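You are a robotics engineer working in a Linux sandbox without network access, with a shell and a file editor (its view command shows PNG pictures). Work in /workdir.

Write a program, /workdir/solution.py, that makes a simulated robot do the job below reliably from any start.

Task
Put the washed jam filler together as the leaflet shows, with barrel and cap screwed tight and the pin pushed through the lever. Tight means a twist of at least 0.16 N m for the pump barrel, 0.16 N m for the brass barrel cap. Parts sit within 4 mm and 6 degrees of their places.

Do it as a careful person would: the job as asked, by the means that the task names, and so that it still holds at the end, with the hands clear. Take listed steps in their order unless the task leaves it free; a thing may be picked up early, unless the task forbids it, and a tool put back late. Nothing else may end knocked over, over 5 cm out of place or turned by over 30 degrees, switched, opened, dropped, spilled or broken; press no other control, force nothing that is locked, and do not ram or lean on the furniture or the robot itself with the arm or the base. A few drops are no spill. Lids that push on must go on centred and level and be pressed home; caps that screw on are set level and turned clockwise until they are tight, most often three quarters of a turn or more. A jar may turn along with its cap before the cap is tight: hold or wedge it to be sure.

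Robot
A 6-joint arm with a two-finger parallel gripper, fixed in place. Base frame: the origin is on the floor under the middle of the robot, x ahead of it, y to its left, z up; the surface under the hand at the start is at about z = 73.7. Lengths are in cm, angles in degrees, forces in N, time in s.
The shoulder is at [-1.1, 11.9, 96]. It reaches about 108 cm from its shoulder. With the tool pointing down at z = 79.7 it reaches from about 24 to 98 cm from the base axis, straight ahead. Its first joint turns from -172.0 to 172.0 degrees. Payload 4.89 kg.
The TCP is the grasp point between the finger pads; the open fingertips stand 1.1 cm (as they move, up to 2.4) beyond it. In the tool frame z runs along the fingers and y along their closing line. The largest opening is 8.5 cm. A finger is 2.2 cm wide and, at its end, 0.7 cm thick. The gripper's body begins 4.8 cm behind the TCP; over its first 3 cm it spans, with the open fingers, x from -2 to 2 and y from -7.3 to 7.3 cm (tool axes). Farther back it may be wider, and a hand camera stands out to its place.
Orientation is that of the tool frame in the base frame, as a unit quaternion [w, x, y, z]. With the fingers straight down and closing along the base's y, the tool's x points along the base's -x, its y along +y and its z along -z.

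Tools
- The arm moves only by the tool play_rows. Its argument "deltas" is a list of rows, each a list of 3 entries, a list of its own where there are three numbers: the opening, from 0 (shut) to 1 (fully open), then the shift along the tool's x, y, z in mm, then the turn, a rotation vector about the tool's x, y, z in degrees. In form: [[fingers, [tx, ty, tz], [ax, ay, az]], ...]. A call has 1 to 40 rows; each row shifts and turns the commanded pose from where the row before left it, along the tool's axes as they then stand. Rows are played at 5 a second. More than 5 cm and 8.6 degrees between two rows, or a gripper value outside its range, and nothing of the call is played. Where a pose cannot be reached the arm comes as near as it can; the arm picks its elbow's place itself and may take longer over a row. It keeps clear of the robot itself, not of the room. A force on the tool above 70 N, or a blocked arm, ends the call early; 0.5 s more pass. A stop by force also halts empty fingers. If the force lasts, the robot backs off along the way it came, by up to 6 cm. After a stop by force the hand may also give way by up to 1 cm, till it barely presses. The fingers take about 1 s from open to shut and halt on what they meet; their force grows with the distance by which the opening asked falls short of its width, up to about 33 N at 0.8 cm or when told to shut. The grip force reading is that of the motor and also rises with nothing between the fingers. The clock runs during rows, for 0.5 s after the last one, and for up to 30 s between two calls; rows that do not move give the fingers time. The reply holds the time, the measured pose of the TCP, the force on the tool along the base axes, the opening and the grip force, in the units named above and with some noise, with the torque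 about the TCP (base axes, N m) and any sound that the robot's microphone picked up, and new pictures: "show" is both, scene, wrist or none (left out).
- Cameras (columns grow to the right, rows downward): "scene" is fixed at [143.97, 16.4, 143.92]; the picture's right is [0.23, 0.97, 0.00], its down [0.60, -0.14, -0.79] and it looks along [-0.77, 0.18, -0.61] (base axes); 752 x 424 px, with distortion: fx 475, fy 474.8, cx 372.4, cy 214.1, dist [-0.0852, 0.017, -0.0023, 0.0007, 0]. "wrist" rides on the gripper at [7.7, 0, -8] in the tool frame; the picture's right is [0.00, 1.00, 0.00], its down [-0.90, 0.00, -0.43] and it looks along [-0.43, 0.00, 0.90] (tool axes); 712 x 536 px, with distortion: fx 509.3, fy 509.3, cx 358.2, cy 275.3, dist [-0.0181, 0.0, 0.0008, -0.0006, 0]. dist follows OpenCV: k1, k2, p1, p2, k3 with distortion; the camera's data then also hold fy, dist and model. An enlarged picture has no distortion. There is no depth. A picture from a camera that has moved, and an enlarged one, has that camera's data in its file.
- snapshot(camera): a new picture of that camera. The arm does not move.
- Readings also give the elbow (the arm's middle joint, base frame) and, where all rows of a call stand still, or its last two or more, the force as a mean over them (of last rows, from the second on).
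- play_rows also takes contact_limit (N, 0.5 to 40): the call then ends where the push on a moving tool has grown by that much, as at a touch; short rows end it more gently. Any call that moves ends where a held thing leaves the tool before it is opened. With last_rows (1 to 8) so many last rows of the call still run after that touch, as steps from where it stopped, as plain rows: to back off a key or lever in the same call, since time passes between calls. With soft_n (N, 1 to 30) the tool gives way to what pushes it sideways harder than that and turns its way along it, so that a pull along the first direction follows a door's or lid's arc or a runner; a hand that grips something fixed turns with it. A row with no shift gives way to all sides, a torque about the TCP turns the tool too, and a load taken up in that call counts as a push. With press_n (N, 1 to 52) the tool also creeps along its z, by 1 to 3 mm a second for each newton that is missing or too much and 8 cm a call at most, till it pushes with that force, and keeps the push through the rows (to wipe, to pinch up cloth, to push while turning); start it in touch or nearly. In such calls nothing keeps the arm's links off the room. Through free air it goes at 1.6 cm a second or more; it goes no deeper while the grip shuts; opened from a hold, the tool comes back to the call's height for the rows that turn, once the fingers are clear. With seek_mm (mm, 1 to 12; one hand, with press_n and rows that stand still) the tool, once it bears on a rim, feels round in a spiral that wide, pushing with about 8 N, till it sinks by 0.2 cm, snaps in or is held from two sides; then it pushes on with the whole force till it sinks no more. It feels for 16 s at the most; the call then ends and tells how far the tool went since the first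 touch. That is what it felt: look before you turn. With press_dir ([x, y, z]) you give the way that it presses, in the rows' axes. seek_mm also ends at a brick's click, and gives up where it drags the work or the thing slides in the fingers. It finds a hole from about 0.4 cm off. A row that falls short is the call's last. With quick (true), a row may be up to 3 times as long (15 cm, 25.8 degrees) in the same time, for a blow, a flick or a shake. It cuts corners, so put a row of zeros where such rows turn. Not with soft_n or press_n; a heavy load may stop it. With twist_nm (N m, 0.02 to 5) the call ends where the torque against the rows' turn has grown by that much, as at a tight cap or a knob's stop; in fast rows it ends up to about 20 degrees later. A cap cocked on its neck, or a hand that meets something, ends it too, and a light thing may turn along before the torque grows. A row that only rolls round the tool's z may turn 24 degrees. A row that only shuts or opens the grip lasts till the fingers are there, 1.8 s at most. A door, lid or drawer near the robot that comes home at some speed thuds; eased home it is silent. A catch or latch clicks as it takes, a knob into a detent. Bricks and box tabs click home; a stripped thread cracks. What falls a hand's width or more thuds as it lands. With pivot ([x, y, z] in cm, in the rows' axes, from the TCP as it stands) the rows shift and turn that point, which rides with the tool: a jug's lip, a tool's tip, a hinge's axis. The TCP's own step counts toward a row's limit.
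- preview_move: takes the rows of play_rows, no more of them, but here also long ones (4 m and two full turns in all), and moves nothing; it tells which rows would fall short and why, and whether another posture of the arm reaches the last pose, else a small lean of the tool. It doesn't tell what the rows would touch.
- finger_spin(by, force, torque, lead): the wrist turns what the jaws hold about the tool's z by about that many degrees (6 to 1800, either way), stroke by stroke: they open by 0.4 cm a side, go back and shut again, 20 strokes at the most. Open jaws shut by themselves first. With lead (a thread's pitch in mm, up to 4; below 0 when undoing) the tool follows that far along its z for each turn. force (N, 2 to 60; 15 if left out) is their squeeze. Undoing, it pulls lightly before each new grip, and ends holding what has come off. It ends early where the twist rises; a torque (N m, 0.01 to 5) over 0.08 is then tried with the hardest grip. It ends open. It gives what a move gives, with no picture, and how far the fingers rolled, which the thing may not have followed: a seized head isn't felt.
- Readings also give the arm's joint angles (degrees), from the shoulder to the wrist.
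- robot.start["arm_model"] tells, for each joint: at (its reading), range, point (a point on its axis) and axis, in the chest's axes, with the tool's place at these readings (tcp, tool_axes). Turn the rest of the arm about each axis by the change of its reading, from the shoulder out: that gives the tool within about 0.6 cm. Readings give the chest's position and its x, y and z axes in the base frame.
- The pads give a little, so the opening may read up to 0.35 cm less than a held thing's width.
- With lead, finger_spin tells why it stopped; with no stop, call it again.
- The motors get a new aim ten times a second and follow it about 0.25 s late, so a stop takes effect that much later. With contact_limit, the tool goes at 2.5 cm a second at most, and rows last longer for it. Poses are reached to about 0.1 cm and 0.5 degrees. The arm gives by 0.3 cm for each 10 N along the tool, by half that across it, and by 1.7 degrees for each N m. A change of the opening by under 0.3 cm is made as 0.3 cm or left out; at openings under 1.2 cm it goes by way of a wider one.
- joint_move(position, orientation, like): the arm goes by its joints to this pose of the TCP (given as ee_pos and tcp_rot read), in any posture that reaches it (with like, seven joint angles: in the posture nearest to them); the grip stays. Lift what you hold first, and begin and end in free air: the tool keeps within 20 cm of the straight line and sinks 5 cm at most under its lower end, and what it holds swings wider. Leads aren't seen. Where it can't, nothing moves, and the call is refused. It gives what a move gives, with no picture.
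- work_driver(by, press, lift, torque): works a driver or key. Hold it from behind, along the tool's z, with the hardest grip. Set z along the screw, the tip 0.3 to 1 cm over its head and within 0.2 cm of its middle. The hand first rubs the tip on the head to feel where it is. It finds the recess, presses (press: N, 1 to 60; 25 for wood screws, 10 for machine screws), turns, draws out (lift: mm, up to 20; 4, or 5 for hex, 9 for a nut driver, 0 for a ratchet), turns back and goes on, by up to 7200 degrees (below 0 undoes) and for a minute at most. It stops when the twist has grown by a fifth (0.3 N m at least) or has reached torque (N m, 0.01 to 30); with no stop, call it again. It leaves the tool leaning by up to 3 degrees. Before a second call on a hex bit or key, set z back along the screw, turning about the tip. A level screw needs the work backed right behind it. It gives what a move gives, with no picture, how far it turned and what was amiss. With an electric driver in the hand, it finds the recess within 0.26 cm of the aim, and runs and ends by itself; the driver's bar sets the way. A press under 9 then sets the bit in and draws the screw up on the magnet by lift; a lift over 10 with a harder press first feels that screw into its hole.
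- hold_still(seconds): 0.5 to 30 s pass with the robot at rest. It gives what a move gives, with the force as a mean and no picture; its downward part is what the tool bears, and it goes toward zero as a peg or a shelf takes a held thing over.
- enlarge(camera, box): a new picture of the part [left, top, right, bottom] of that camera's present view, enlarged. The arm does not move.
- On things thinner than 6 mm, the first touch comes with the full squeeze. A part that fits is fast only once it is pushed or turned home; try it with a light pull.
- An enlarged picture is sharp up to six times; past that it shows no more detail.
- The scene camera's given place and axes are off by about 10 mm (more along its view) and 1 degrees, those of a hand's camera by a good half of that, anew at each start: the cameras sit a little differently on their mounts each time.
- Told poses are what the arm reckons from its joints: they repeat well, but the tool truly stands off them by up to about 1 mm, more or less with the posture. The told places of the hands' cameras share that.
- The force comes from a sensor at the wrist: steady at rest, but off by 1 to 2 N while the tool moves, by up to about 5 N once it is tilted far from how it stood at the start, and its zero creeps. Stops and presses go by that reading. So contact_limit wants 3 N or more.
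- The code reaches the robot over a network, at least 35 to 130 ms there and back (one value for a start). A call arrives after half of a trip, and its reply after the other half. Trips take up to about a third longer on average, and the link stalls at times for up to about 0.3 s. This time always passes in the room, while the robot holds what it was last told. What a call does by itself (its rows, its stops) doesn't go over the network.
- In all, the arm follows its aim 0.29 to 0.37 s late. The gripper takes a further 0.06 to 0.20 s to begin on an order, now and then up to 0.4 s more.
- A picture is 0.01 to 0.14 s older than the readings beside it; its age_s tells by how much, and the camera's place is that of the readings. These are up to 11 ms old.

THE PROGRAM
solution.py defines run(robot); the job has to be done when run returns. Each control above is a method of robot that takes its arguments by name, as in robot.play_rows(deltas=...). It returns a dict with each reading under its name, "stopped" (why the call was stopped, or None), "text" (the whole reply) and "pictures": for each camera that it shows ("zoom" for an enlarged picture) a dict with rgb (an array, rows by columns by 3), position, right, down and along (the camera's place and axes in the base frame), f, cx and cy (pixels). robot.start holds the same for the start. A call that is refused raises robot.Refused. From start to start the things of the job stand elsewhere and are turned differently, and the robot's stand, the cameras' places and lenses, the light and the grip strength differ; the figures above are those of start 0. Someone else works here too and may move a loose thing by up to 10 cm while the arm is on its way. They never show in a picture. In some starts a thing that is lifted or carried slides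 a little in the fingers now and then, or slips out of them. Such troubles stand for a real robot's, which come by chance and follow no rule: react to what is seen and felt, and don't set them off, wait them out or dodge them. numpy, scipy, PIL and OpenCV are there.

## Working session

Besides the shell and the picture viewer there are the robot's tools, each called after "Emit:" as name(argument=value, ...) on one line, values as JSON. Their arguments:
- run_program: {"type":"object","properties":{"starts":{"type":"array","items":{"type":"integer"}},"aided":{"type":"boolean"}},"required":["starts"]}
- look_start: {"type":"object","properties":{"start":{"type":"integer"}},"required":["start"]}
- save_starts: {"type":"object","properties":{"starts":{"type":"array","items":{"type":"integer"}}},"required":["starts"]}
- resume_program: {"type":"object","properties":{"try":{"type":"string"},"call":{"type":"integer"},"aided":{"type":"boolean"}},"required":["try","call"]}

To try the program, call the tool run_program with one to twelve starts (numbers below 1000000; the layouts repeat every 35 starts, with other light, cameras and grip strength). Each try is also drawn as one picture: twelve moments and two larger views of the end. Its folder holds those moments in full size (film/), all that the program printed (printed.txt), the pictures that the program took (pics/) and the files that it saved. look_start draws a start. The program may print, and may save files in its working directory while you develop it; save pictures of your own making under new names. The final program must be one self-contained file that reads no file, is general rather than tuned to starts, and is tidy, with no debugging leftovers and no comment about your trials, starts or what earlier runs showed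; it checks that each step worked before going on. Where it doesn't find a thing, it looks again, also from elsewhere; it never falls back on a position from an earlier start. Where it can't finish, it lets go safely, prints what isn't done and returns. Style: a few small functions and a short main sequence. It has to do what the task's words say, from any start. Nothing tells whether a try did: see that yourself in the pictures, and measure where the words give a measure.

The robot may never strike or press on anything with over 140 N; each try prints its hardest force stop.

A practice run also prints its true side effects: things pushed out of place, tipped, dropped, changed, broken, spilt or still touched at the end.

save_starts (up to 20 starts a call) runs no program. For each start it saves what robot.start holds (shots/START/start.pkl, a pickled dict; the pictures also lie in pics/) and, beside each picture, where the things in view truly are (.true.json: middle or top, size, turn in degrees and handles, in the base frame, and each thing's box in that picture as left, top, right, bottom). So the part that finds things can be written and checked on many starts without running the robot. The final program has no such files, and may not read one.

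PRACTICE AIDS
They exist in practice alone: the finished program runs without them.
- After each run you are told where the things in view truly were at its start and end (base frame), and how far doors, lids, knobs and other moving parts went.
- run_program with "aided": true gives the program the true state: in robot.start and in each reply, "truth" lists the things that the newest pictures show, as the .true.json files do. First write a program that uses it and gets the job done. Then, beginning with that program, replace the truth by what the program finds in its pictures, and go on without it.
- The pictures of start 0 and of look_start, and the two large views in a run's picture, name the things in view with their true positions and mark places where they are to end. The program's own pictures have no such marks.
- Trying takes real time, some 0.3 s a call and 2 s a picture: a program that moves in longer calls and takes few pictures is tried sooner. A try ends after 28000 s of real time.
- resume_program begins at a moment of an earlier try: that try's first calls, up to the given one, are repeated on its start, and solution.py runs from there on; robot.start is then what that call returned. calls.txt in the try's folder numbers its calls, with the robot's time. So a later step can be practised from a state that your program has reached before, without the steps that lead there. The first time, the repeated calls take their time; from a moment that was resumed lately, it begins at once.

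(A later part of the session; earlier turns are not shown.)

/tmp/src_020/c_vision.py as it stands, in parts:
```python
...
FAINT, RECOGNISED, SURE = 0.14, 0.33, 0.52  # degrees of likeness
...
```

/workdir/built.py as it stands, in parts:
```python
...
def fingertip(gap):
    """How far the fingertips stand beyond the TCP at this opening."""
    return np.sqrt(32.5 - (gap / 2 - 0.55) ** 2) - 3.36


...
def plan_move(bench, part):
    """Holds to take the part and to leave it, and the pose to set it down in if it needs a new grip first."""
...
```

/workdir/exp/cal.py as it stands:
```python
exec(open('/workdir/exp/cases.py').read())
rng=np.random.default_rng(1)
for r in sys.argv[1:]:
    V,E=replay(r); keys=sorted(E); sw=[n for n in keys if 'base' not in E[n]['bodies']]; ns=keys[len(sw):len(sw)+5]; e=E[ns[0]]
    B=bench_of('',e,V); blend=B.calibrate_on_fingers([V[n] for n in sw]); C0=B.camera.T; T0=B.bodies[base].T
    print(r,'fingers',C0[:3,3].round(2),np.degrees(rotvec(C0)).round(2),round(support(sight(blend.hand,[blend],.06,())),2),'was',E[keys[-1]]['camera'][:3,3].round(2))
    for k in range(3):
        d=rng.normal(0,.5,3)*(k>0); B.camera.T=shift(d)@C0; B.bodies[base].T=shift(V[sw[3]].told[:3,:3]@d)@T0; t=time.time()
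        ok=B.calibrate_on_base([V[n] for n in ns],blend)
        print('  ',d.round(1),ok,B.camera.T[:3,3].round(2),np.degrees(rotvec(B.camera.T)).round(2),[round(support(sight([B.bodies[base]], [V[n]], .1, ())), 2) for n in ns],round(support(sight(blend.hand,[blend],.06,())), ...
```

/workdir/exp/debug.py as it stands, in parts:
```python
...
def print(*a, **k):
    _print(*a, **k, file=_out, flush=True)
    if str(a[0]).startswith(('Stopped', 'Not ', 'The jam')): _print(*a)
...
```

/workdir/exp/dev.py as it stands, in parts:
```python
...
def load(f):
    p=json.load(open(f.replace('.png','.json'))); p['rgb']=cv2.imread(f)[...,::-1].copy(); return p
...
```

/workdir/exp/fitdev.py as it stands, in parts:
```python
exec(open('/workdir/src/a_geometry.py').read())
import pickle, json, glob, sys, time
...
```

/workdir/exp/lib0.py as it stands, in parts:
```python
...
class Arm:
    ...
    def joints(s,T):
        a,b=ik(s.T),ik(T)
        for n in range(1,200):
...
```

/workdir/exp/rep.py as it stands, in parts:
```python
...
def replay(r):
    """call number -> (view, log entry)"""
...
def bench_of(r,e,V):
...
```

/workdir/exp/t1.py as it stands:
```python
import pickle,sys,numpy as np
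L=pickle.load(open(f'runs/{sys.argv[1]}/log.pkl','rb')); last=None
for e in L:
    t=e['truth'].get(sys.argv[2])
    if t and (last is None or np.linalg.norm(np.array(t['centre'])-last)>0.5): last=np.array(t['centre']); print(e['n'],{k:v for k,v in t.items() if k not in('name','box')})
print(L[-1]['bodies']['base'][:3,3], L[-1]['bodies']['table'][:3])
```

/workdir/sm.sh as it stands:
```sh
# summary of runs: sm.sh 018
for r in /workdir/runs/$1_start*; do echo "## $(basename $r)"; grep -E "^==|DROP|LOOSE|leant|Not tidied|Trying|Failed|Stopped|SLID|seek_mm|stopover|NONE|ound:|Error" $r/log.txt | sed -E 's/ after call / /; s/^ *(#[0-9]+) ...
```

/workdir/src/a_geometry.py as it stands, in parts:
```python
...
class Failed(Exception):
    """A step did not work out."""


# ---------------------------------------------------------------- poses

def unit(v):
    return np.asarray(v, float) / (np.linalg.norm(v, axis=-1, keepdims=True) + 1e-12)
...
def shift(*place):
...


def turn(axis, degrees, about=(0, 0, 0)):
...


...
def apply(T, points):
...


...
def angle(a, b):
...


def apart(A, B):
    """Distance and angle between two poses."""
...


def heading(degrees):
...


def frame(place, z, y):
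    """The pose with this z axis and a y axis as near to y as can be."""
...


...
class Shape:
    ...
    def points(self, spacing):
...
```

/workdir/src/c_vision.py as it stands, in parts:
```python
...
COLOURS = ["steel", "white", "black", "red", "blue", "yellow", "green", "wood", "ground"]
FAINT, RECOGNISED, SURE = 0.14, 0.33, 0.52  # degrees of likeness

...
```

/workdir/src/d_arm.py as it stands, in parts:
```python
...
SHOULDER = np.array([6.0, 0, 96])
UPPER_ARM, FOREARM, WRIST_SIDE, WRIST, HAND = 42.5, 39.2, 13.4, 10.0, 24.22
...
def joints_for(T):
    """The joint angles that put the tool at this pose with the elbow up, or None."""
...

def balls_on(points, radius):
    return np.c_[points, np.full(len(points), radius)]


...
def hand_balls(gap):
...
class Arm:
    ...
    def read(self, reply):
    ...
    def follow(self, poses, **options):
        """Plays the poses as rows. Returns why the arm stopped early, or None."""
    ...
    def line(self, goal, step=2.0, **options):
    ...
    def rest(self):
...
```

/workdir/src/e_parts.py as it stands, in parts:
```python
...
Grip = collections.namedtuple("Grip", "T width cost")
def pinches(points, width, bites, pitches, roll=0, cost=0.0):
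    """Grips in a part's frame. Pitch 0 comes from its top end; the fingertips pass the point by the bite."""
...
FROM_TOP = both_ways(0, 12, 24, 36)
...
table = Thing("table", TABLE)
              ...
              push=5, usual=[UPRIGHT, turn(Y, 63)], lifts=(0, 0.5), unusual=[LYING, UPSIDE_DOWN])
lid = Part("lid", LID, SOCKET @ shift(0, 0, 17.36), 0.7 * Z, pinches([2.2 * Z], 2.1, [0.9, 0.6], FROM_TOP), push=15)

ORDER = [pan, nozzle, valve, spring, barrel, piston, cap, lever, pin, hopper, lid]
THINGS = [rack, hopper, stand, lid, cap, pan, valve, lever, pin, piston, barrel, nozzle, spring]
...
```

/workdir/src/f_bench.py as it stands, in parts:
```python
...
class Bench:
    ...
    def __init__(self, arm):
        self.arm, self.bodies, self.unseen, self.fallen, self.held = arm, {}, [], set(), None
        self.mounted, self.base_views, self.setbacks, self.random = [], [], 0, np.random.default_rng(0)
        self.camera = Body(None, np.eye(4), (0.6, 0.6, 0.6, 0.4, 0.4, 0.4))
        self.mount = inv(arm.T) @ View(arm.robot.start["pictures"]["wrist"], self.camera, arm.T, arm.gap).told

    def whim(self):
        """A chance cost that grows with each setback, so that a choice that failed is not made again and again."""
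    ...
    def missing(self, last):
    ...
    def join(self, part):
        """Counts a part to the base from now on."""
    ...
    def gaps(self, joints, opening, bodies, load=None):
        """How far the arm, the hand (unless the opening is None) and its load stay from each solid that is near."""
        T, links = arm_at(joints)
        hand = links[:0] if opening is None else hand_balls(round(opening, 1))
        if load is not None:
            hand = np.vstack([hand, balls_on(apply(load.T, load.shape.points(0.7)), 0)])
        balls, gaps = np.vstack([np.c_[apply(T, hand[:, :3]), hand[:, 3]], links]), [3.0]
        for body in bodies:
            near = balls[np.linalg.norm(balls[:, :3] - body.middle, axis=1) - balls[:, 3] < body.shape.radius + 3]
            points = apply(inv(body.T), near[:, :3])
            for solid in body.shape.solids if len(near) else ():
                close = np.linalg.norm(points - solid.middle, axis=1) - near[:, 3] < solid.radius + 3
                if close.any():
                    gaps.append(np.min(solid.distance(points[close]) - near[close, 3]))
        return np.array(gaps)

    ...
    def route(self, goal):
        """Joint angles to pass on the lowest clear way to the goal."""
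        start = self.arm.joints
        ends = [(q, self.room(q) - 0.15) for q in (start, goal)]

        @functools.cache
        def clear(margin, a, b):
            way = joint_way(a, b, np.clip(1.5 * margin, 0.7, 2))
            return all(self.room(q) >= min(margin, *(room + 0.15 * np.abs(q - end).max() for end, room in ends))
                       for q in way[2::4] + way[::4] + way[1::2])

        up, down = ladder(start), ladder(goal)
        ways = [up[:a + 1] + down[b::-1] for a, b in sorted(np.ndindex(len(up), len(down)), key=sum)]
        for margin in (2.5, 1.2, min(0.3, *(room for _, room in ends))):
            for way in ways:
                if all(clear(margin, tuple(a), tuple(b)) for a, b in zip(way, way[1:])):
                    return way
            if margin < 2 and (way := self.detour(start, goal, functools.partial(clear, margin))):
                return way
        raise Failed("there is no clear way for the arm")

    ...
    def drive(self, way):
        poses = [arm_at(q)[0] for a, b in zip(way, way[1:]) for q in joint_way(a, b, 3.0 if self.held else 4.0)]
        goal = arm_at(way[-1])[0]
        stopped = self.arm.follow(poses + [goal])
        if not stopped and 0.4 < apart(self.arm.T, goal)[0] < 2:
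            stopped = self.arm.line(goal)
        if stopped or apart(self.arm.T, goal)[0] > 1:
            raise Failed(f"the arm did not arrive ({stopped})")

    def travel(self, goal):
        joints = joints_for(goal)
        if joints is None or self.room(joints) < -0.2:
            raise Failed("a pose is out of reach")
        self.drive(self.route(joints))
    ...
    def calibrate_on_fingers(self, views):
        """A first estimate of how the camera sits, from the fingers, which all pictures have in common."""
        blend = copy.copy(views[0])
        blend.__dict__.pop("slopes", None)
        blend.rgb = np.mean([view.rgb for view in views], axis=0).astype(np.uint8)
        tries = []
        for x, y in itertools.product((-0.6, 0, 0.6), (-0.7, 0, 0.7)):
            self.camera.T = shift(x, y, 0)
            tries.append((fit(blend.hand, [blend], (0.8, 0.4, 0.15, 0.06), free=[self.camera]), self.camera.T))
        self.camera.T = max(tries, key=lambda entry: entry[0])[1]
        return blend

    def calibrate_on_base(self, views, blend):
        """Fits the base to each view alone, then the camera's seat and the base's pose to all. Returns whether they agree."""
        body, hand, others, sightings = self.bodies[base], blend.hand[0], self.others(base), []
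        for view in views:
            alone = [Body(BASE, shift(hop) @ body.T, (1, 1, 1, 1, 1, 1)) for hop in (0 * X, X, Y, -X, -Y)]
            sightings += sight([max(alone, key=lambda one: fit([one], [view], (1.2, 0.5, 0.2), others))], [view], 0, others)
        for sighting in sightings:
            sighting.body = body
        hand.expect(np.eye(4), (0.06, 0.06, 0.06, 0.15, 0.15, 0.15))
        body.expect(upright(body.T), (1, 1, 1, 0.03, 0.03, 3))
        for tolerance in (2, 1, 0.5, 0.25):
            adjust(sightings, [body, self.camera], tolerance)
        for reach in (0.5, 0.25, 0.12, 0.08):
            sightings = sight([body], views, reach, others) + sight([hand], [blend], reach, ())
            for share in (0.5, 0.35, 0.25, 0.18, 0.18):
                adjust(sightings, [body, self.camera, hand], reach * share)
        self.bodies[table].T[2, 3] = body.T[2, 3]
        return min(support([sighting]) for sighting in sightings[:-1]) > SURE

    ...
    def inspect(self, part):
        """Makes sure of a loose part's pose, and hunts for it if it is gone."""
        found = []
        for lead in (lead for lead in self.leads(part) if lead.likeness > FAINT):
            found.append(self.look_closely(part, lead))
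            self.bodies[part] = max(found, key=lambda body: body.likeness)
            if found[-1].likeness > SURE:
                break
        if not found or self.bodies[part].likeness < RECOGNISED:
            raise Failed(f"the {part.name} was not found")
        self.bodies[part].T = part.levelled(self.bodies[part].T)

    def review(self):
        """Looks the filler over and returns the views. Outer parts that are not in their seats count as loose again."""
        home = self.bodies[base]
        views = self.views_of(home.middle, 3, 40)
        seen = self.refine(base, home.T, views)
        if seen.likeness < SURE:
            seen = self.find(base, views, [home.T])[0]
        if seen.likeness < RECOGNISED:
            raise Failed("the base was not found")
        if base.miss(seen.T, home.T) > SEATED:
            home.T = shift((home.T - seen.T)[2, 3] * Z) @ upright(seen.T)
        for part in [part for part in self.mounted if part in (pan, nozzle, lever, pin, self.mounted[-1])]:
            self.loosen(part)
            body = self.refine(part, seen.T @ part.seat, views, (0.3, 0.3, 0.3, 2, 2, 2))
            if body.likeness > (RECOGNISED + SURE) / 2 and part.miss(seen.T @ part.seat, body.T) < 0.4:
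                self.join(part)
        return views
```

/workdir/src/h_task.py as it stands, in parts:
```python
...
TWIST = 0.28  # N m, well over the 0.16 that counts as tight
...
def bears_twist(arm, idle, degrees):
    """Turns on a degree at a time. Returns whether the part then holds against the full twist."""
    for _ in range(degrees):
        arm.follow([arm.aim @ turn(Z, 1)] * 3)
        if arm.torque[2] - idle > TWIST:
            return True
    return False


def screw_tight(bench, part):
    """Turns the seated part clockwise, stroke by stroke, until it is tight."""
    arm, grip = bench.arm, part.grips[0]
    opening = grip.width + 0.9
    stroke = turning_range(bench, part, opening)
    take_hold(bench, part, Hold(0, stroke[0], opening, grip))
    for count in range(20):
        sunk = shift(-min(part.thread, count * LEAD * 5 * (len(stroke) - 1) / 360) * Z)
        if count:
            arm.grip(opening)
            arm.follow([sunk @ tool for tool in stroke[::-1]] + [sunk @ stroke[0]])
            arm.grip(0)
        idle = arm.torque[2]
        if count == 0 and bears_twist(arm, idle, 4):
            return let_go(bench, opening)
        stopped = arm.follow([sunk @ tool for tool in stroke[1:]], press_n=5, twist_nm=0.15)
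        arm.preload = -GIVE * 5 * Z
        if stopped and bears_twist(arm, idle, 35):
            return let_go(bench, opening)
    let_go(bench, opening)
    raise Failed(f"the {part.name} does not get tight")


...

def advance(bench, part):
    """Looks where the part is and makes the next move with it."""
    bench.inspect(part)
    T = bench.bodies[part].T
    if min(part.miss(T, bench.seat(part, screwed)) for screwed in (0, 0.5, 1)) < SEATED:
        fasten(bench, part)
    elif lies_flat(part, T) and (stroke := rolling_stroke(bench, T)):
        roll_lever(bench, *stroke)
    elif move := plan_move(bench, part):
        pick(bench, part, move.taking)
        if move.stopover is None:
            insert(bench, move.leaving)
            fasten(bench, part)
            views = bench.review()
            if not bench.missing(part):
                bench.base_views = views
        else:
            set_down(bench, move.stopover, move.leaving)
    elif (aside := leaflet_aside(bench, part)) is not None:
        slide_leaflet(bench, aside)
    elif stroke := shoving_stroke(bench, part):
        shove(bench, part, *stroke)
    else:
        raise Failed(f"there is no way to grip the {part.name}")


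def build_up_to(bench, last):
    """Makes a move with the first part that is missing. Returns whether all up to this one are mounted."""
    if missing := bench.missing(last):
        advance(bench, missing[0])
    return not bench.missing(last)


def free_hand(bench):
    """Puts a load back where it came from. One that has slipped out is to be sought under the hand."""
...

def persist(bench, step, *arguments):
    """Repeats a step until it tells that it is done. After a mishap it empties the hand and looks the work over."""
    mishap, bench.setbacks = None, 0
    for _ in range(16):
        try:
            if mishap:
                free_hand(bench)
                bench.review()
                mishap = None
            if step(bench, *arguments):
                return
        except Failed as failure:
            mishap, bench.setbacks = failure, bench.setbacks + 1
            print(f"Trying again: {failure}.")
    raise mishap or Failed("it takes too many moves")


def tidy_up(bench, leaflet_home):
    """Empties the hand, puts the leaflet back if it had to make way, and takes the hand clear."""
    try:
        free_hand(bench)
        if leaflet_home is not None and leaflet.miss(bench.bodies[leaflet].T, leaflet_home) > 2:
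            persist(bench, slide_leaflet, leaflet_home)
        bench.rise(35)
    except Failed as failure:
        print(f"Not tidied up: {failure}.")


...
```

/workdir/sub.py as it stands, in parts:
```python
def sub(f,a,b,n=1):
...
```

```bash
cd /workdir && sed -n '/== lid/,$p' runs/022_start84/log.txt | grep -E "fit lid|plan|SHOVE|Trying|review|held" | sed "s/, /,/g; s/np.float64//g" | cut -c1-130 | uniq | head -44; python3 exp/t1.py 022_start84 "orange hopper lid" | grep centre | cut -c1-110 | sed "s/'size.*'yaw'//" | head
```

```text
 fit lid 0.91 [59.16 49.13 76.02] z[ 0. -0.  1.] [743,745]  err 0.2 [] 1s
 plan 0.1s cost 0.2 open 4.1 tilt 0 q[ 32.  45.  83. 127.  90.  -1.] cost 0.2 open 4.1 tilt 0 q[ 60.  33.  75. 108.  90.  -2.] [-0
 fit lid 0.89 [59.24 49.15 75.97] z[ 0.01 -0.    1.  ] [748] True err 0.2
 fit lid 0.85 [59.26 49.13 75.96] z[ 0. -0.  1.] [750] True err 0.2
   held 1.00 [-0.05  0.    0.06] [-0. -0.  0.] loose 0.84 [-0.05  0.    0.07] [-0.  -0.2  0. ] 0.4s
Trying again: it was dropped.
 review [760,762,764] base 0.69/0.05 pan 0.67/0.09 nozzle 0.57/0.27 lever 0.72/0.09 pin 0.66/0.15 hopper 0.34/0.10 LOOSE hopper
Trying again: the hopper was not found.
 review [858,860,862] base 0.54/0.10 pan 0.67/0.13 nozzle 0.66/0.22 lever 0.84/0.07 pin 0.72/0.07
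Trying again: the hopper was not found.
 review [970,972,974] base 0.53/0.05 pan 0.53/0.15 nozzle 0.56/0.24 lever 0.78/0.19 pin 0.65/0.11
Trying again: the hopper was not found.
 review [1088,1090,1092] base 0.55/0.08 pan 0.58/0.17 nozzle 0.57/0.21 lever 0.72/0.17 pin 0.61/0.14
Trying again: the hopper was not found.
 review [1196,1198,1200] base 0.74/0.09 pan 0.60/0.17 nozzle 0.58/0.23 lever 0.71/0.17 pin 0.62/0.14
Trying again: the hopper was not found.
 review [1304,1306,1308] base 0.69/0.04 pan 0.70/0.18 nozzle 0.46/0.19 lever 0.74/0.10 pin 0.69/0.13
 plan 4.6s cost 3.8 open 6.8 tilt 27 q[ 60.  43.  97. 165. 103.  48.] cost 2.9 open 6.8 tilt 37 q[ 25.  32. 133. 182.  57. -60.] [
  #1375 t3079 play8 {'contact_limit': 15} p[35.91,67.07,82.3] F[-1.1,-0.3,-1.3] M[0.02,-0.13,-0.12] g3.19/1.1 stopped in row 8: th
Trying again: the hopper did not come up.
 review [1380,1382,1384] base 0.82/0.07 pan 0.68/0.36 nozzle 0.54/0.21 lever 0.80/0.12 pin 0.64/0.14
 plan 6.3s cost 4.6 open 6.8 tilt 27 q[  59.   44.   96.  164.  102. -134.] cost 4.0 open 6.8 tilt 37 q[43. 52. 67. 82. 91. -1.] [
   held 0.97 [ 0.11 -0.    0.2 ] [ 0.1 -0.1 -0.3] loose 0.83 [0.12 0.   0.2 ] [ 0.1  0.1 -0.5] 0.4s
   held 0.97 [0.04 0.   0.05] [ 0.   0.1 -0.2] loose 0.85 [0.06 0.   0.05] [ 0.1  0.3 -0.3] 0.3s
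 plan 0.6s cost 3.1 open 2.4 tilt 52 q[ 40.  36. 140. 227.  94. 137.] cost 2.3 open 2.4 tilt 15 q[ 64.  30.  90. 135.  91.   2.] [
   held 0.83 [-0.11 -0.08 -0.01] [ 0.4 -0.3 -0.1] loose 0.77 [-0.13 -0.1   0.03] [ 0.5 -0.7 -0.1] 0.4s
   held 0.89 [0.05 0.04 0.06] [ 0.  0. -0.] loose 0.76 [0.05 0.03 0.07] [ 0.1  0.  -0. ] 0.4s
 review [1437,1439,1441] base 0.71/0.07 pan 0.70/0.16 nozzle 0.65/0.20 lever 0.81/0.09 pin 0.73/0.09 hopper 0.94/0.05
 fit lid 0.53 [54.24 69.4  76.92] z[-0.06 -0.15  0.99] [1443,1445,1447]  err 1.1 [] 1s
 fit lid 0.06 [28.9  78.84 83.23] z[ 0.06 -0.84 -0.55] [1449,1451,1453] sifted err 27.6 [(0.06),(0.04)] 13s
 fit lid 0.81 [53.63 69.26 76.02] z[ 0.27  0.32 -0.91] [1455,1457]  err 0.1 [] 1s
 plan 0.0s NONE
 SHOVE [ 0.77 -0.64  0.  ]
 fit lid 0.74 [53.51 69.08 76.15] z[ 0.29  0.31 -0.91] [1460] True err 0.2
 fit lid 0.88 [56.4  67.07 76.04] z[-0.2  0.4 -0.9] [1466,1468]  err 0.1 [] 1s
 plan 0.0s NONE
 SHOVE [ 0.77 -0.64  0.  ]
 fit lid 0.90 [56.53 67.04 75.9 ] z[-0.2  0.4 -0.9] [1471] True err 0.1
 fit lid 0.91 [59.36 65.49 75.98] z[-0.33  0.3  -0.9 ] [1477,1479]  err 0.2 [(0.05)] 1s
 plan 0.0s NONE
 SHOVE None
Trying again: there is no way to grip the lid.
 review [1481,1483,1485] base 0.71/0.08 pan 0.69/0.16 nozzle 0.66/0.21 lever 0.83/0.07 pin 0.73/0.09 hopper 0.93/0.07
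 fit lid 0.89 [59.4  65.44 76.04] z[-0.33  0.3  -0.89] [1487,1489]  err 0.1 [] 1s
3 {'centre': [59.2, 49.1, 75.8], : -92.0, 'tilt': 0, 'foot_top_z': [74.2, 77.5
753 {'centre': [59.2, 49.1, 78.9], : -92.0, 'tilt': 0, 'foot_top_z': [77.2, 80
760 {'centre': [29.9, 67.8, 93.6], : -63.0, 'tilt': 7, 'foot_top_z': [91.2, 96
1344 {'centre': [54.6, 70.2, 76.0], : -71.0, 'tilt': 154, 'foot_top_z': [71.2,
1390 {'centre': [54.2, 69.8, 76.0], : -70.0, 'tilt': 153, 'foot_top_z': [71.2,
1437 {'centre': [53.8, 69.4, 76.0], : -70.0, 'tilt': 153, 'foot_top_z': [71.2,
1466 {'centre': [56.5, 67.0, 76.0], : -82.0, 'tilt': 153, 'foot_top_z': [71.5,
1477 {'centre': [59.5, 65.4, 76.0], : -81.0, 'tilt': 153, 'foot_top_z': [71.2,
```

```bash
cd /workdir && python3 - <<'E'
from sub import sub
sub('src/a_geometry.py','''    """A step did not work out."""
''','''    """A step did not work out."""


class Lost(Failed):
    """A part was not found anywhere on the table."""
''')
sub('src/c_vision.py','FAINT, RECOGNISED, SURE = 0.14, 0.33, 0.52','FAINT, RECOGNISED, LIKELY, SURE = 0.14, 0.33, 0.42, 0.52')
sub('src/f_bench.py','(RECOGNISED + SURE) / 2','LIKELY')
sub('src/f_bench.py','sightings[:-1]) > SURE','sightings[:-1]) > LIKELY')
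sub('src/f_bench.py','''        for x, y in itertools.product((-0.6, 0, 0.6), (-0.7, 0, 0.7)):
            self.camera.T = shift(x, y, 0)''','''        for offset in itertools.product((-0.8, 0, 0.8), repeat=3):
            self.camera.T = shift(offset)''')
sub('src/f_bench.py','raise Failed(f"the {part.name} was not found")','raise Lost(f"the {part.name} was not found")')
sub('src/f_bench.py','''stay from each solid that is near."""''','''stay from each near solid and the upper arm."""''')
sub('src/f_bench.py','''        balls, gaps = np.vstack([np.c_[apply(T, hand[:, :3]), hand[:, 3]], links]), [3.0]
''','''        hand = np.c_[apply(T, hand[:, :3]), hand[:, 3]]
        balls, gaps = np.vstack([hand, links]), [np.min(own_distance(joints, hand[::7, :3]), initial=3)]
''')
sub('src/d_arm.py','''def balls_on(''','''def own_distance(joints, points):
    """How far the points are from the space that the robot keeps free round its shoulder and upper arm."""
    hinge = SHOULDER + 13.8 * heading(joints[0] + 90)
    elbow = hinge + UPPER_ARM * apply(turn(hinge - SHOULDER, joints[1]), Z)
    core = np.vstack([np.linspace(SHOULDER, hinge, 3), np.linspace(hinge, elbow, 9), SHOULDER - 8 * Z])
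    return np.linalg.norm(points[:, None] - core, axis=2) - 9


def balls_on(''')
sub('src/f_bench.py','''        ways = [up[:a + 1] + down[b::-1] for a, b in sorted(np.ndindex(len(up), len(down)), key=sum)]
''','''        rungs = sorted(np.ndindex(len(up), len(down)), key=lambda pair: sum(pair) + 3 * self.whim())
        ways = [up[:a + 1] + down[b::-1] for a, b in rungs]
''')
sub('src/f_bench.py','''        if not stopped and 0.4 < apart(self.arm.T, goal)[0] < 2:
            stopped = self.arm.line(goal)
        if stopped or apart(self.arm.T, goal)[0] > 1:
            raise Failed(f"the arm did not arrive ({stopped})")
''','''        if not stopped and 0.4 < apart(self.arm.T, goal)[0] < 2:
            stopped = self.arm.line(goal)
        if stopped:
            raise Failed(f"a move ended early ({stopped})")
        if apart(self.arm.T, goal)[0] > 1 or apart(self.arm.T, goal)[1] > 5:
            reached = np.argmin([sum(apart(self.arm.T, T)) for T in poses + [goal]])
            self.arm.follow(poses[reached::-1][:5])
            raise Failed("the arm did not arrive")
''')
sub('src/e_parts.py','''pinches([2.2 * Z], 2.1, [0.9, 0.6], FROM_TOP), push=15)''','''pinches([2.2 * Z], 2.1, [0.9, 0.6], FROM_TOP),
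           [Grip(frame((3.4 + fingertip(0.93), 0, 0.47), -X, side * Z), 0.93, 2) for side in (1, -1)],
           push=15, unusual=[turn(Y, 153), turn(Y, 30)])''')
sub('src/h_task.py','''        if arm.torque[2] - idle > TWIST:
            return True
''','''        if arm.torque[2] - idle > TWIST:
            arm.rest()
            if arm.torque[2] - idle > 0.8 * TWIST:
                return True
''')
sub('src/h_task.py','''            arm.follow([sunk @ tool for tool in stroke[::-1]] + [sunk @ stroke[0]])
''','''            arm.line(sunk @ stroke[0])
''')
sub('src/h_task.py','''def advance(bench, part):
    """Looks where the part is and makes the next move with it."""
    bench.inspect(part)
''','''def advance(bench, part):
    """Makes the next move with a part."""
''')
sub('src/h_task.py','''    if missing := bench.missing(last):
        advance(bench, missing[0])
''','''    part = bench.missing(last)[0]
    bench.inspect(part)
    if bench.upset:
        bench.review()
    if bench.missing(last)[0] is part:
        advance(bench, part)
''')
s=open('src/h_task.py').read()
a=s.index("def persist"); b=s.index("def tidy_up")
s=s[:a]+'''def persist(bench, step, *arguments):
    """Repeats a step until it tells that it is done, and starts afresh with an empty hand where a move goes wrong."""
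    trouble, patience, bench.setbacks = Failed("it takes too many moves"), 18, 0
    while patience > 0:
        try:
            free_hand(bench)
            if step(bench, *arguments):
                return
            patience -= 1
        except Failed as failure:
            print(f"Setback: {failure}.")
            trouble, bench.upset, bench.setbacks = failure, True, bench.setbacks + 1
            patience -= 6 if isinstance(failure, Lost) else 1
    raise trouble


'''+s[b:]
s=s.replace('''    part = bench.missing(last)[0]
    bench.inspect(part)
    if bench.upset:
        bench.review()
    if bench.missing(last)[0] is part:
        advance(bench, part)
''','''    for part in bench.missing(last)[:1]:
        bench.inspect(part)
        if bench.upset:
            bench.review()
        if bench.missing(last)[0] is part:
            advance(bench, part)
''')
open('src/h_task.py','w').write(s)
sub('src/f_bench.py','''        self.mounted, self.base_views, self.setbacks, self.random = [], [], 0, np.random.default_rng(0)
''','''        self.mounted, self.base_views = [], []
        self.setbacks, self.upset, self.random = 0, False, np.random.default_rng(0)
''')
sub('src/f_bench.py','''                self.join(part)
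        return views
''','''                self.join(part)
        self.upset = False
        return views
''')
sub('sm.sh','Trying|','Setback|'); sub('sm.sh','Trying again: the ','Setback: ')
sub('sm.sh',"s/is no longer","s/a move ended early .*held thing left.*/SLIP/; s/.*LOOSE/LOOSE/; s/is no longer")
E
./build.sh; python3 exp/cal.py 022_start78 | head -2; cat > exp/lidt.py <<'E'
exec(open('/workdir/exp/cases.py').read())
V,E=replay('022_start84'); e=E[1460]; B=bench_of('',e,V)
for p in ORDER[:10]: B.join(p)
for yaw in range(0,360,60):
    B.bodies[lid].T=turn(Z,60,B.bodies[lid].middle)@B.bodies[lid].T; t=time.time(); m=plan_move(B,lid); print(m and (round(m.cost,1),[round(angle(h.tool[:3,2],-Z)) for h in m[1:3]],m.stopover[:3,2]),round(time.time()-t,1))
# how near the hand came to the upper arm in poses that the arm did reach
out=[]
for r in glob.glob('/workdir/runs/02[02]_start*/log.pkl'):
    for e in pickle.load(open(r,'rb')):
        q=joints_for(e['tool'])
        if q is not None: out.append(own_distance(q,apply(e['tool'],hand_balls(round(e['gap'],1))[::7,:3])).min())
print(np.sort(out)[:8])
E
python3 exp/lidt.py
```

```text
1860 solution.py
022_start78 fingers [ 0.85 -0.1   1.19] [-0.01  0.05  0.03] 0.63 was [ 0.65 -0.37  0.89]
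   [0. 0. 0.] True [0.82 0.02 1.16] [-0.1  -0.06  0.11] [0.79, 0.79, 0.67, 0.75, 0.79] 0.64 [0.03 0.   0.14] 3s
None 0.0
None 0.1
None 0.1
(np.float64(13.9), [66, 61], array([-0.35,  0.35,  0.87])) 2.2
None 0.0
None 0.0
[ 6.57  7.95  8.05  8.34  9.29  9.6   9.76 10.22]
```

```bash
cd /workdir && python3 - <<'E'
from sub import sub
sub('src/d_arm.py','axis=2) - 9','axis=2) - 12')
E
./build.sh exp/debug.py && python3 -c "import solution"
```

```text
1932 solution.py
```

Emit:
run_program(starts=[20,21,22,23,24,25,26,27])

```text
start 20: the program ran to its end; ended at 1323 s after 543 calls; force stops 0; side effects: none; picture: runs/023_start20/film.png
truly, at the start (base frame, cm): jam filler base middle [76.3, 33.3, 83.4], turned 142.0 degrees; black drip pan middle [39.3, 47.6, 75.2], turned -83.0 degrees; filling nozzle middle [106.0, 11.0, 76.0], turned -62.0 degrees; red valve middle [43.1, 55.4, 75.9], turned -153.0 degrees; pump spring middle [65.3, 59.0, 76.1], turned -68.0 degrees; white piston middle [69.0, 48.8, 77.1], turned 9.0 degrees; pump lever middle [95.1, 13.5, 76.9], turned 123.0 degrees; pivot pin middle [96.3, 22.1, 76.4], turned 150.0 degrees; jam hopper middle [67.4, 6.0, 80.8], turned 170.0 degrees; orange hopper lid middle [87.8, -5.9, 75.9], turned -1.0 degrees; pump barrel middle [55.9, 43.5, 76.7], turned -57.0 degrees; brass barrel cap middle [60.2, 54.2, 75.1], turned 48.0 degrees; jam filler leaflet middle [33.2, 28.3, 87.5], turned 137.0 degrees; green hopper stand middle [67.4, 6.0, 75.0], turned 170.0 degrees
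truly, at the end (base frame, cm): jam filler base middle [76.3, 33.3, 83.4], turned 142.0 degrees; black drip pan middle [80.8, 42.2, 76.4], turned -38.0 degrees; filling nozzle middle [79.7, 40.8, 78.7], turned 139.0 degrees; white piston middle [74.5, 34.2, 87.9], turned -9.0 degrees; pump lever middle [74.6, 34.1, 91.3], turned 142.0 degrees; pivot pin middle [80.9, 30.3, 91.3], turned 139.0 degrees; jam hopper middle [68.7, 26.7, 86.3], turned -177.0 degrees; orange hopper lid middle [68.7, 26.8, 93.2], turned 22.0 degrees; pump barrel middle [74.5, 34.2, 83.8], turned 136.0 degrees; brass barrel cap middle [74.5, 34.2, 87.1], turned 38.0 degrees
The jam filler is put together.

start 21: the program ran to its end; ended at 1230 s after 533 calls; force stops 0; side effects: none; picture: runs/023_start21/film.png
truly, at the start (base frame, cm): jam filler base middle [60.3, 31.3, 83.3], turned 133.0 degrees; black drip pan middle [33.0, 45.2, 75.0], turned 168.0 degrees; filling nozzle middle [75.6, 31.1, 75.2], turned 169.0 degrees; red valve middle [44.5, 51.6, 75.7], turned 130.0 degrees; pump spring middle [76.1, 42.5, 75.9], turned 139.0 degrees; white piston middle [58.5, 53.0, 77.0], turned -55.0 degrees; pump lever middle [87.3, 15.1, 76.7], turned 135.0 degrees; pivot pin middle [99.4, 7.6, 74.9], turned -164.0 degrees; jam hopper middle [53.6, 2.0, 80.1], turned -40.0 degrees; orange hopper lid middle [91.1, -2.9, 75.8], turned -31.0 degrees; pump barrel middle [47.4, 39.2, 76.6], turned -57.0 degrees; brass barrel cap middle [52.0, 60.0, 75.0], turned -57.0 degrees; jam filler leaflet middle [25.5, 28.2, 87.4], turned 137.0 degrees
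truly, at the end (base frame, cm): jam filler base middle [60.3, 31.3, 83.3], turned 133.0 degrees; black drip pan middle [66.0, 39.4, 76.2], turned 133.0 degrees; filling nozzle middle [64.8, 38.3, 78.5], turned 137.0 degrees; white piston middle [58.7, 32.5, 87.8], turned -71.0 degrees; pump lever middle [58.9, 32.4, 91.2], turned 133.0 degrees; pivot pin middle [64.5, 27.6, 91.2], turned 135.0 degrees; jam hopper middle [51.8, 25.9, 86.1], turned -145.0 degrees; orange hopper lid middle [51.9, 25.9, 93.1], turned -8.0 degrees; pump barrel middle [58.7, 32.5, 83.7], turned 137.0 degrees; brass barrel cap middle [58.7, 32.5, 86.9], turned -82.0 degrees; green hopper stand middle [72.5, 10.7, 74.8], turned 137.0 degrees
The jam filler is put together.

start 22: the program ran to its end; ended at 1159 s after 510 calls; force stops 0; side effects: none; picture: runs/023_start22/film.png
truly, at the start (base frame, cm): jam filler base middle [74.0, 34.1, 82.4], turned 129.0 degrees; black drip pan middle [52.3, 68.2, 74.2], turned -109.0 degrees; filling nozzle middle [101.4, 10.1, 74.4], turned -137.0 degrees; red valve middle [48.1, 59.6, 74.9], turned -123.0 degrees; pump spring middle [76.0, 58.8, 75.1], turned -75.0 degrees; white piston middle [60.7, 16.8, 76.1], turned 13.0 degrees; pump lever middle [87.7, 25.6, 74.6], turned -155.0 degrees; pivot pin middle [78.8, -3.9, 74.1], turned -151.0 degrees; jam hopper middle [72.3, 11.7, 79.8], turned 136.0 degrees; orange hopper lid middle [85.7, 2.8, 74.9], turned 48.0 degrees; pump barrel middle [58.6, 42.1, 75.7], turned -123.0 degrees; brass barrel cap middle [62.8, 55.0, 74.1], turned 119.0 degrees; green hopper stand middle [72.3, 11.7, 74.0], turned 136.0 degrees; jam filler leaflet middle [33.5, 39.3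, 86.6], turned 133.0 degrees
truly, at the end (base frame, cm): jam filler base middle [74.0, 34.1, 82.4], turned 129.0 degrees; black drip pan middle [80.4, 41.8, 75.4], turned -52.0 degrees; filling nozzle middle [79.0, 40.7, 77.7], turned 129.0 degrees; white piston middle [72.4, 35.5, 86.9], turned 27.0 degrees; pump lever middle [72.6, 35.3, 90.4], turned 128.0 degrees; pivot pin middle [77.9, 30.2, 90.4], turned 128.0 degrees; jam hopper middle [65.0, 29.5, 85.3], turned 156.0 degrees; orange hopper lid middle [64.9, 29.4, 92.3], turned 73.0 degrees; pump barrel middle [72.5, 35.5, 82.8], turned 113.0 degrees; brass barrel cap middle [72.5, 35.5, 86.1], turned 102.0 degrees; green hopper stand middle [72.3, 11.7, 74.0], turned 136.0 degrees; green drying rack middle [96.0, 18.3, 74.6], turned 135.0 degrees
The jam filler is put together.

start 23: the program ran to its end; ended at 1194 s after 501 calls; force stops 0; side effects: none; picture: runs/023_start23/film.png
truly, at the start (base frame, cm): jam filler base middle [70.5, 43.2, 83.6], turned 139.0 degrees; black drip pan middle [35.4, 55.4, 75.3], turned -135.0 degrees; filling nozzle middle [85.8, 36.3, 75.6], turned -15.0 degrees; red valve middle [39.5, 64.0, 76.0], turned 45.0 degrees; pump spring middle [56.8, 51.9, 76.2], turned 109.0 degrees; white piston middle [44.9, 57.6, 77.3], turned -174.0 degrees; pump lever middle [100.8, 20.7, 75.9], turned 32.0 degrees; pivot pin middle [93.0, 47.2, 75.2], turned -98.0 degrees; jam hopper middle [59.2, 21.0, 80.4], turned 139.0 degrees; orange hopper lid middle [73.8, 5.1, 76.1], turned 54.0 degrees; pump barrel middle [50.7, 41.5, 76.9], turned 43.0 degrees; brass barrel cap middle [57.8, 63.1, 75.3], turned -19.0 degrees; jam filler leaflet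 middle [28.8, 39.7, 87.7], turned 139.0 degrees
truly, at the end (base frame, cm): jam filler base middle [70.5, 43.2, 83.6], turned 139.0 degrees; black drip pan middle [75.5, 51.8, 76.5], turned 138.0 degrees; filling nozzle middle [74.3, 50.5, 78.8], turned 139.0 degrees; white piston middle [68.9, 44.2, 88.1], turned 172.0 degrees; pump lever middle [68.9, 44.1, 91.5], turned 138.0 degrees; pivot pin middle [75.0, 39.9, 91.5], turned 137.0 degrees; jam hopper middle [62.6, 37.1, 86.4], turned 153.0 degrees; orange hopper lid middle [62.6, 37.0, 93.4], turned 76.0 degrees; pump barrel middle [68.8, 44.2, 84.0], turned 130.0 degrees; brass barrel cap middle [68.8, 44.2, 87.2], turned -35.0 degrees; jam filler leaflet middle [28.6, 39.4, 87.7], turned 140.0 degrees
The jam filler is put together.

start 24: the program ran to its end; ended at 1089 s after 481 calls; force stops 0; side effects: none; picture: runs/023_start24/film.png
truly, at the start (base frame, cm): jam filler base middle [57.7, 41.9, 82.4], turned 128.0 degrees; black drip pan middle [35.9, 48.5, 74.2], turned -164.0 degrees; filling nozzle middle [78.7, 35.1, 75.0], turned 32.0 degrees; red valve middle [33.5, 64.5, 74.9], turned -31.0 degrees; pump spring middle [45.1, 53.1, 75.1], turned -173.0 degrees; white piston middle [55.5, 62.5, 76.1], turned -175.0 degrees; pump lever middle [88.4, 23.4, 74.6], turned 82.0 degrees; pivot pin middle [89.3, 7.7, 74.1], turned -3.0 degrees; jam hopper middle [52.8, 12.6, 79.8], turned 130.0 degrees; orange hopper lid middle [76.7, 2.7, 74.9], turned -27.0 degrees; pump barrel middle [39.5, 59.8, 75.7], turned -141.0 degrees; brass barrel cap middle [36.8, 71.7, 74.1], turned 88.0 degrees; jam filler leaflet middle [16.3, 42.5, 86.6], turned 131.0 degrees
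truly, at the end (base frame, cm): jam filler base middle [57.7, 41.9, 82.4], turned 128.0 degrees; black drip pan middle [64.2, 49.5, 75.4], turned 127.0 degrees; filling nozzle middle [62.8, 48.4, 77.7], turned 127.0 degrees; white piston middle [56.2, 43.3, 86.9], turned 174.0 degrees; pump lever middle [56.3, 43.1, 90.4], turned 128.0 degrees; pivot pin middle [61.5, 37.9, 90.4], turned 128.0 degrees; jam hopper middle [48.7, 37.4, 85.3], turned 154.0 degrees; orange hopper lid middle [48.5, 37.4, 92.3], turned 6.0 degrees; pump barrel middle [56.2, 43.3, 82.8], turned -130.0 degrees; brass barrel cap middle [56.2, 43.3, 86.1], turned 37.0 degrees
The jam filler is put together.

start 25: the program ran to its end; ended at 1135 s after 494 calls; force stops 0; side effects: none; picture: runs/023_start25/film.png
truly, at the start (base frame, cm): jam filler base middle [21.5, 72.1, 83.7], turned -176.0 degrees; black drip pan middle [-12.4, 74.5, 75.4], turned -178.0 degrees; filling nozzle middle [10.5, 57.6, 75.7], turned -5.0 degrees; red valve middle [8.6, 78.4, 76.1], turned -37.0 degrees; pump spring middle [-10.3, 51.5, 76.3], turned 103.0 degrees; white piston middle [-5.1, 77.6, 77.4], turned -117.0 degrees; pump lever middle [65.3, 74.6, 75.8], turned 18.0 degrees; pivot pin middle [56.9, 81.4, 75.9], turned 157.0 degrees; jam hopper middle [34.5, 45.4, 80.5], turned -64.0 degrees; orange hopper lid middle [58.7, 52.8, 76.2], turned -126.0 degrees; pump barrel middle [-0.5, 59.2, 77.0], turned -137.0 degrees; brass barrel cap middle [-13.4, 61.1, 75.4], turned -102.0 degrees; green hopper stand middle [40.1, 57.9, 75.2], turned -176.0 degrees
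truly, at the end (base frame, cm): jam filler base middle [21.5, 72.1, 83.7], turned -176.0 degrees; black drip pan middle [18.9, 81.8, 76.6], turned -176.0 degrees; filling nozzle middle [19.0, 80.0, 78.9], turned -176.0 degrees; white piston middle [19.5, 71.7, 88.2], turned -132.0 degrees; pump lever middle [19.8, 71.6, 91.6], turned -176.0 degrees; pivot pin middle [27.0, 73.0, 91.6], turned -177.0 degrees; jam hopper middle [20.1, 62.1, 86.5], turned -38.0 degrees; orange hopper lid middle [20.1, 62.1, 93.5], turned -98.0 degrees; pump barrel middle [19.6, 71.7, 84.1], turned -160.0 degrees; brass barrel cap middle [19.6, 71.7, 87.3], turned -129.0 degrees; green hopper stand middle [40.1, 57.9, 75.2], turned -176.0 degrees; green drying rack middle [48.4, 77.8, 75.8], turned -173.0 degrees
The jam filler is put together.

start 26: the program ran to its end; ended at 1175 s after 509 calls; force stops 0; side effects: none; picture: runs/023_start26/film.png
truly, at the start (base frame, cm): jam filler base middle [9.8, 66.0, 82.6], turned -177.0 degrees; black drip pan middle [-6.7, 76.1, 74.3], turned -133.0 degrees; filling nozzle middle [53.6, 74.6, 74.6], turned 121.0 degrees; red valve middle [22.3, 84.2, 75.0], turned 170.0 degrees; pump spring middle [13.9, 43.0, 75.2], turned -72.0 degrees; white piston middle [-20.7, 51.8, 76.3], turned 73.0 degrees; pump lever middle [39.3, 69.2, 76.0], turned -174.0 degrees; pivot pin middle [38.4, 84.2, 74.3], turned -162.0 degrees; jam hopper middle [35.6, 47.1, 79.4], turned -127.0 degrees; orange hopper lid middle [54.0, 59.2, 75.1], turned -8.0 degrees; pump barrel middle [-19.1, 65.0, 75.9], turned 179.0 degrees; brass barrel cap middle [-10.7, 54.3, 74.3], turned -126.0 degrees; green hopper stand middle [30.9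, 57.2, 74.1], turned -174.0 degrees
truly, at the end (base frame, cm): jam filler base middle [9.7, 66.0, 82.6], turned -177.0 degrees; black drip pan middle [7.3, 75.6, 75.5], turned -178.0 degrees; filling nozzle middle [7.4, 73.9, 77.8], turned -178.0 degrees; white piston middle [7.8, 65.5, 87.1], turned 42.0 degrees; pump lever middle [8.0, 65.5, 90.5], turned -178.0 degrees; pivot pin middle [15.2, 66.8, 90.5], turned -177.0 degrees; jam hopper middle [8.2, 56.0, 85.5], turned -91.0 degrees; orange hopper lid middle [8.2, 55.9, 92.4], turned 24.0 degrees; pump barrel middle [7.8, 65.6, 83.0], turned -65.0 degrees; brass barrel cap middle [7.8, 65.6, 86.3], turned -158.0 degrees; green hopper stand middle [30.9, 57.2, 74.1], turned -174.0 degrees; green drying rack middle [38.0, 75.1, 74.8], turned -174.0 degrees
The jam filler is put together.

start 27: the program ran to its end; ended at 1486 s after 622 calls; force stops 0; side effects: none; picture: runs/023_start27/film.png
truly, at the start (base frame, cm): jam filler base middle [30.6, 81.1, 82.3], turned 179.0 degrees; black drip pan middle [-4.5, 66.1, 74.0], turned 135.0 degrees; filling nozzle middle [49.7, 79.4, 74.9], turned -115.0 degrees; red valve middle [16.0, 64.2, 74.7], turned -114.0 degrees; pump spring middle [27.9, 58.4, 74.9], turned 109.0 degrees; white piston middle [7.2, 76.7, 76.0], turned 33.0 degrees; pump lever middle [56.0, 63.1, 74.1], turned -91.0 degrees; pivot pin middle [70.4, 80.7, 73.9], turned -153.0 degrees; jam hopper middle [46.3, 64.7, 79.6], turned 173.0 degrees; orange hopper lid middle [67.7, 67.7, 74.8], turned -83.0 degrees; pump barrel middle [6.0, 67.7, 75.6], turned -48.0 degrees; brass barrel cap middle [-9.4, 76.7, 74.0], turned 82.0 degrees; green hopper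 stand middle [46.3, 64.7, 73.8], turned 173.0 degrees
truly, at the end (base frame, cm): jam filler base middle [30.6, 81.1, 82.3], turned 179.0 degrees; black drip pan middle [28.8, 90.8, 75.2], turned -1.0 degrees; filling nozzle middle [28.7, 89.1, 77.5], turned 178.0 degrees; white piston middle [28.6, 80.8, 86.8], turned 26.0 degrees; pump lever middle [28.5, 80.9, 90.2], turned 178.0 degrees; pivot pin middle [70.9, 81.0, 73.9], turned -155.0 degrees; jam hopper middle [46.3, 64.7, 79.6], turned 173.0 degrees; orange hopper lid middle [67.7, 67.7, 74.8], turned -83.0 degrees; pump barrel middle [28.6, 80.8, 82.7], turned 154.0 degrees; brass barrel cap middle [28.6, 80.8, 86.0], turned 54.0 degrees; green hopper stand middle [46.3, 64.7, 73.8], turned 173.0 degrees; green drying rack middle [55.9, 85.8, 74.5], turned -170.0 degrees
Stopped: there is no way to grip the pin.
Not fitted: pin, hopper, lid.
```

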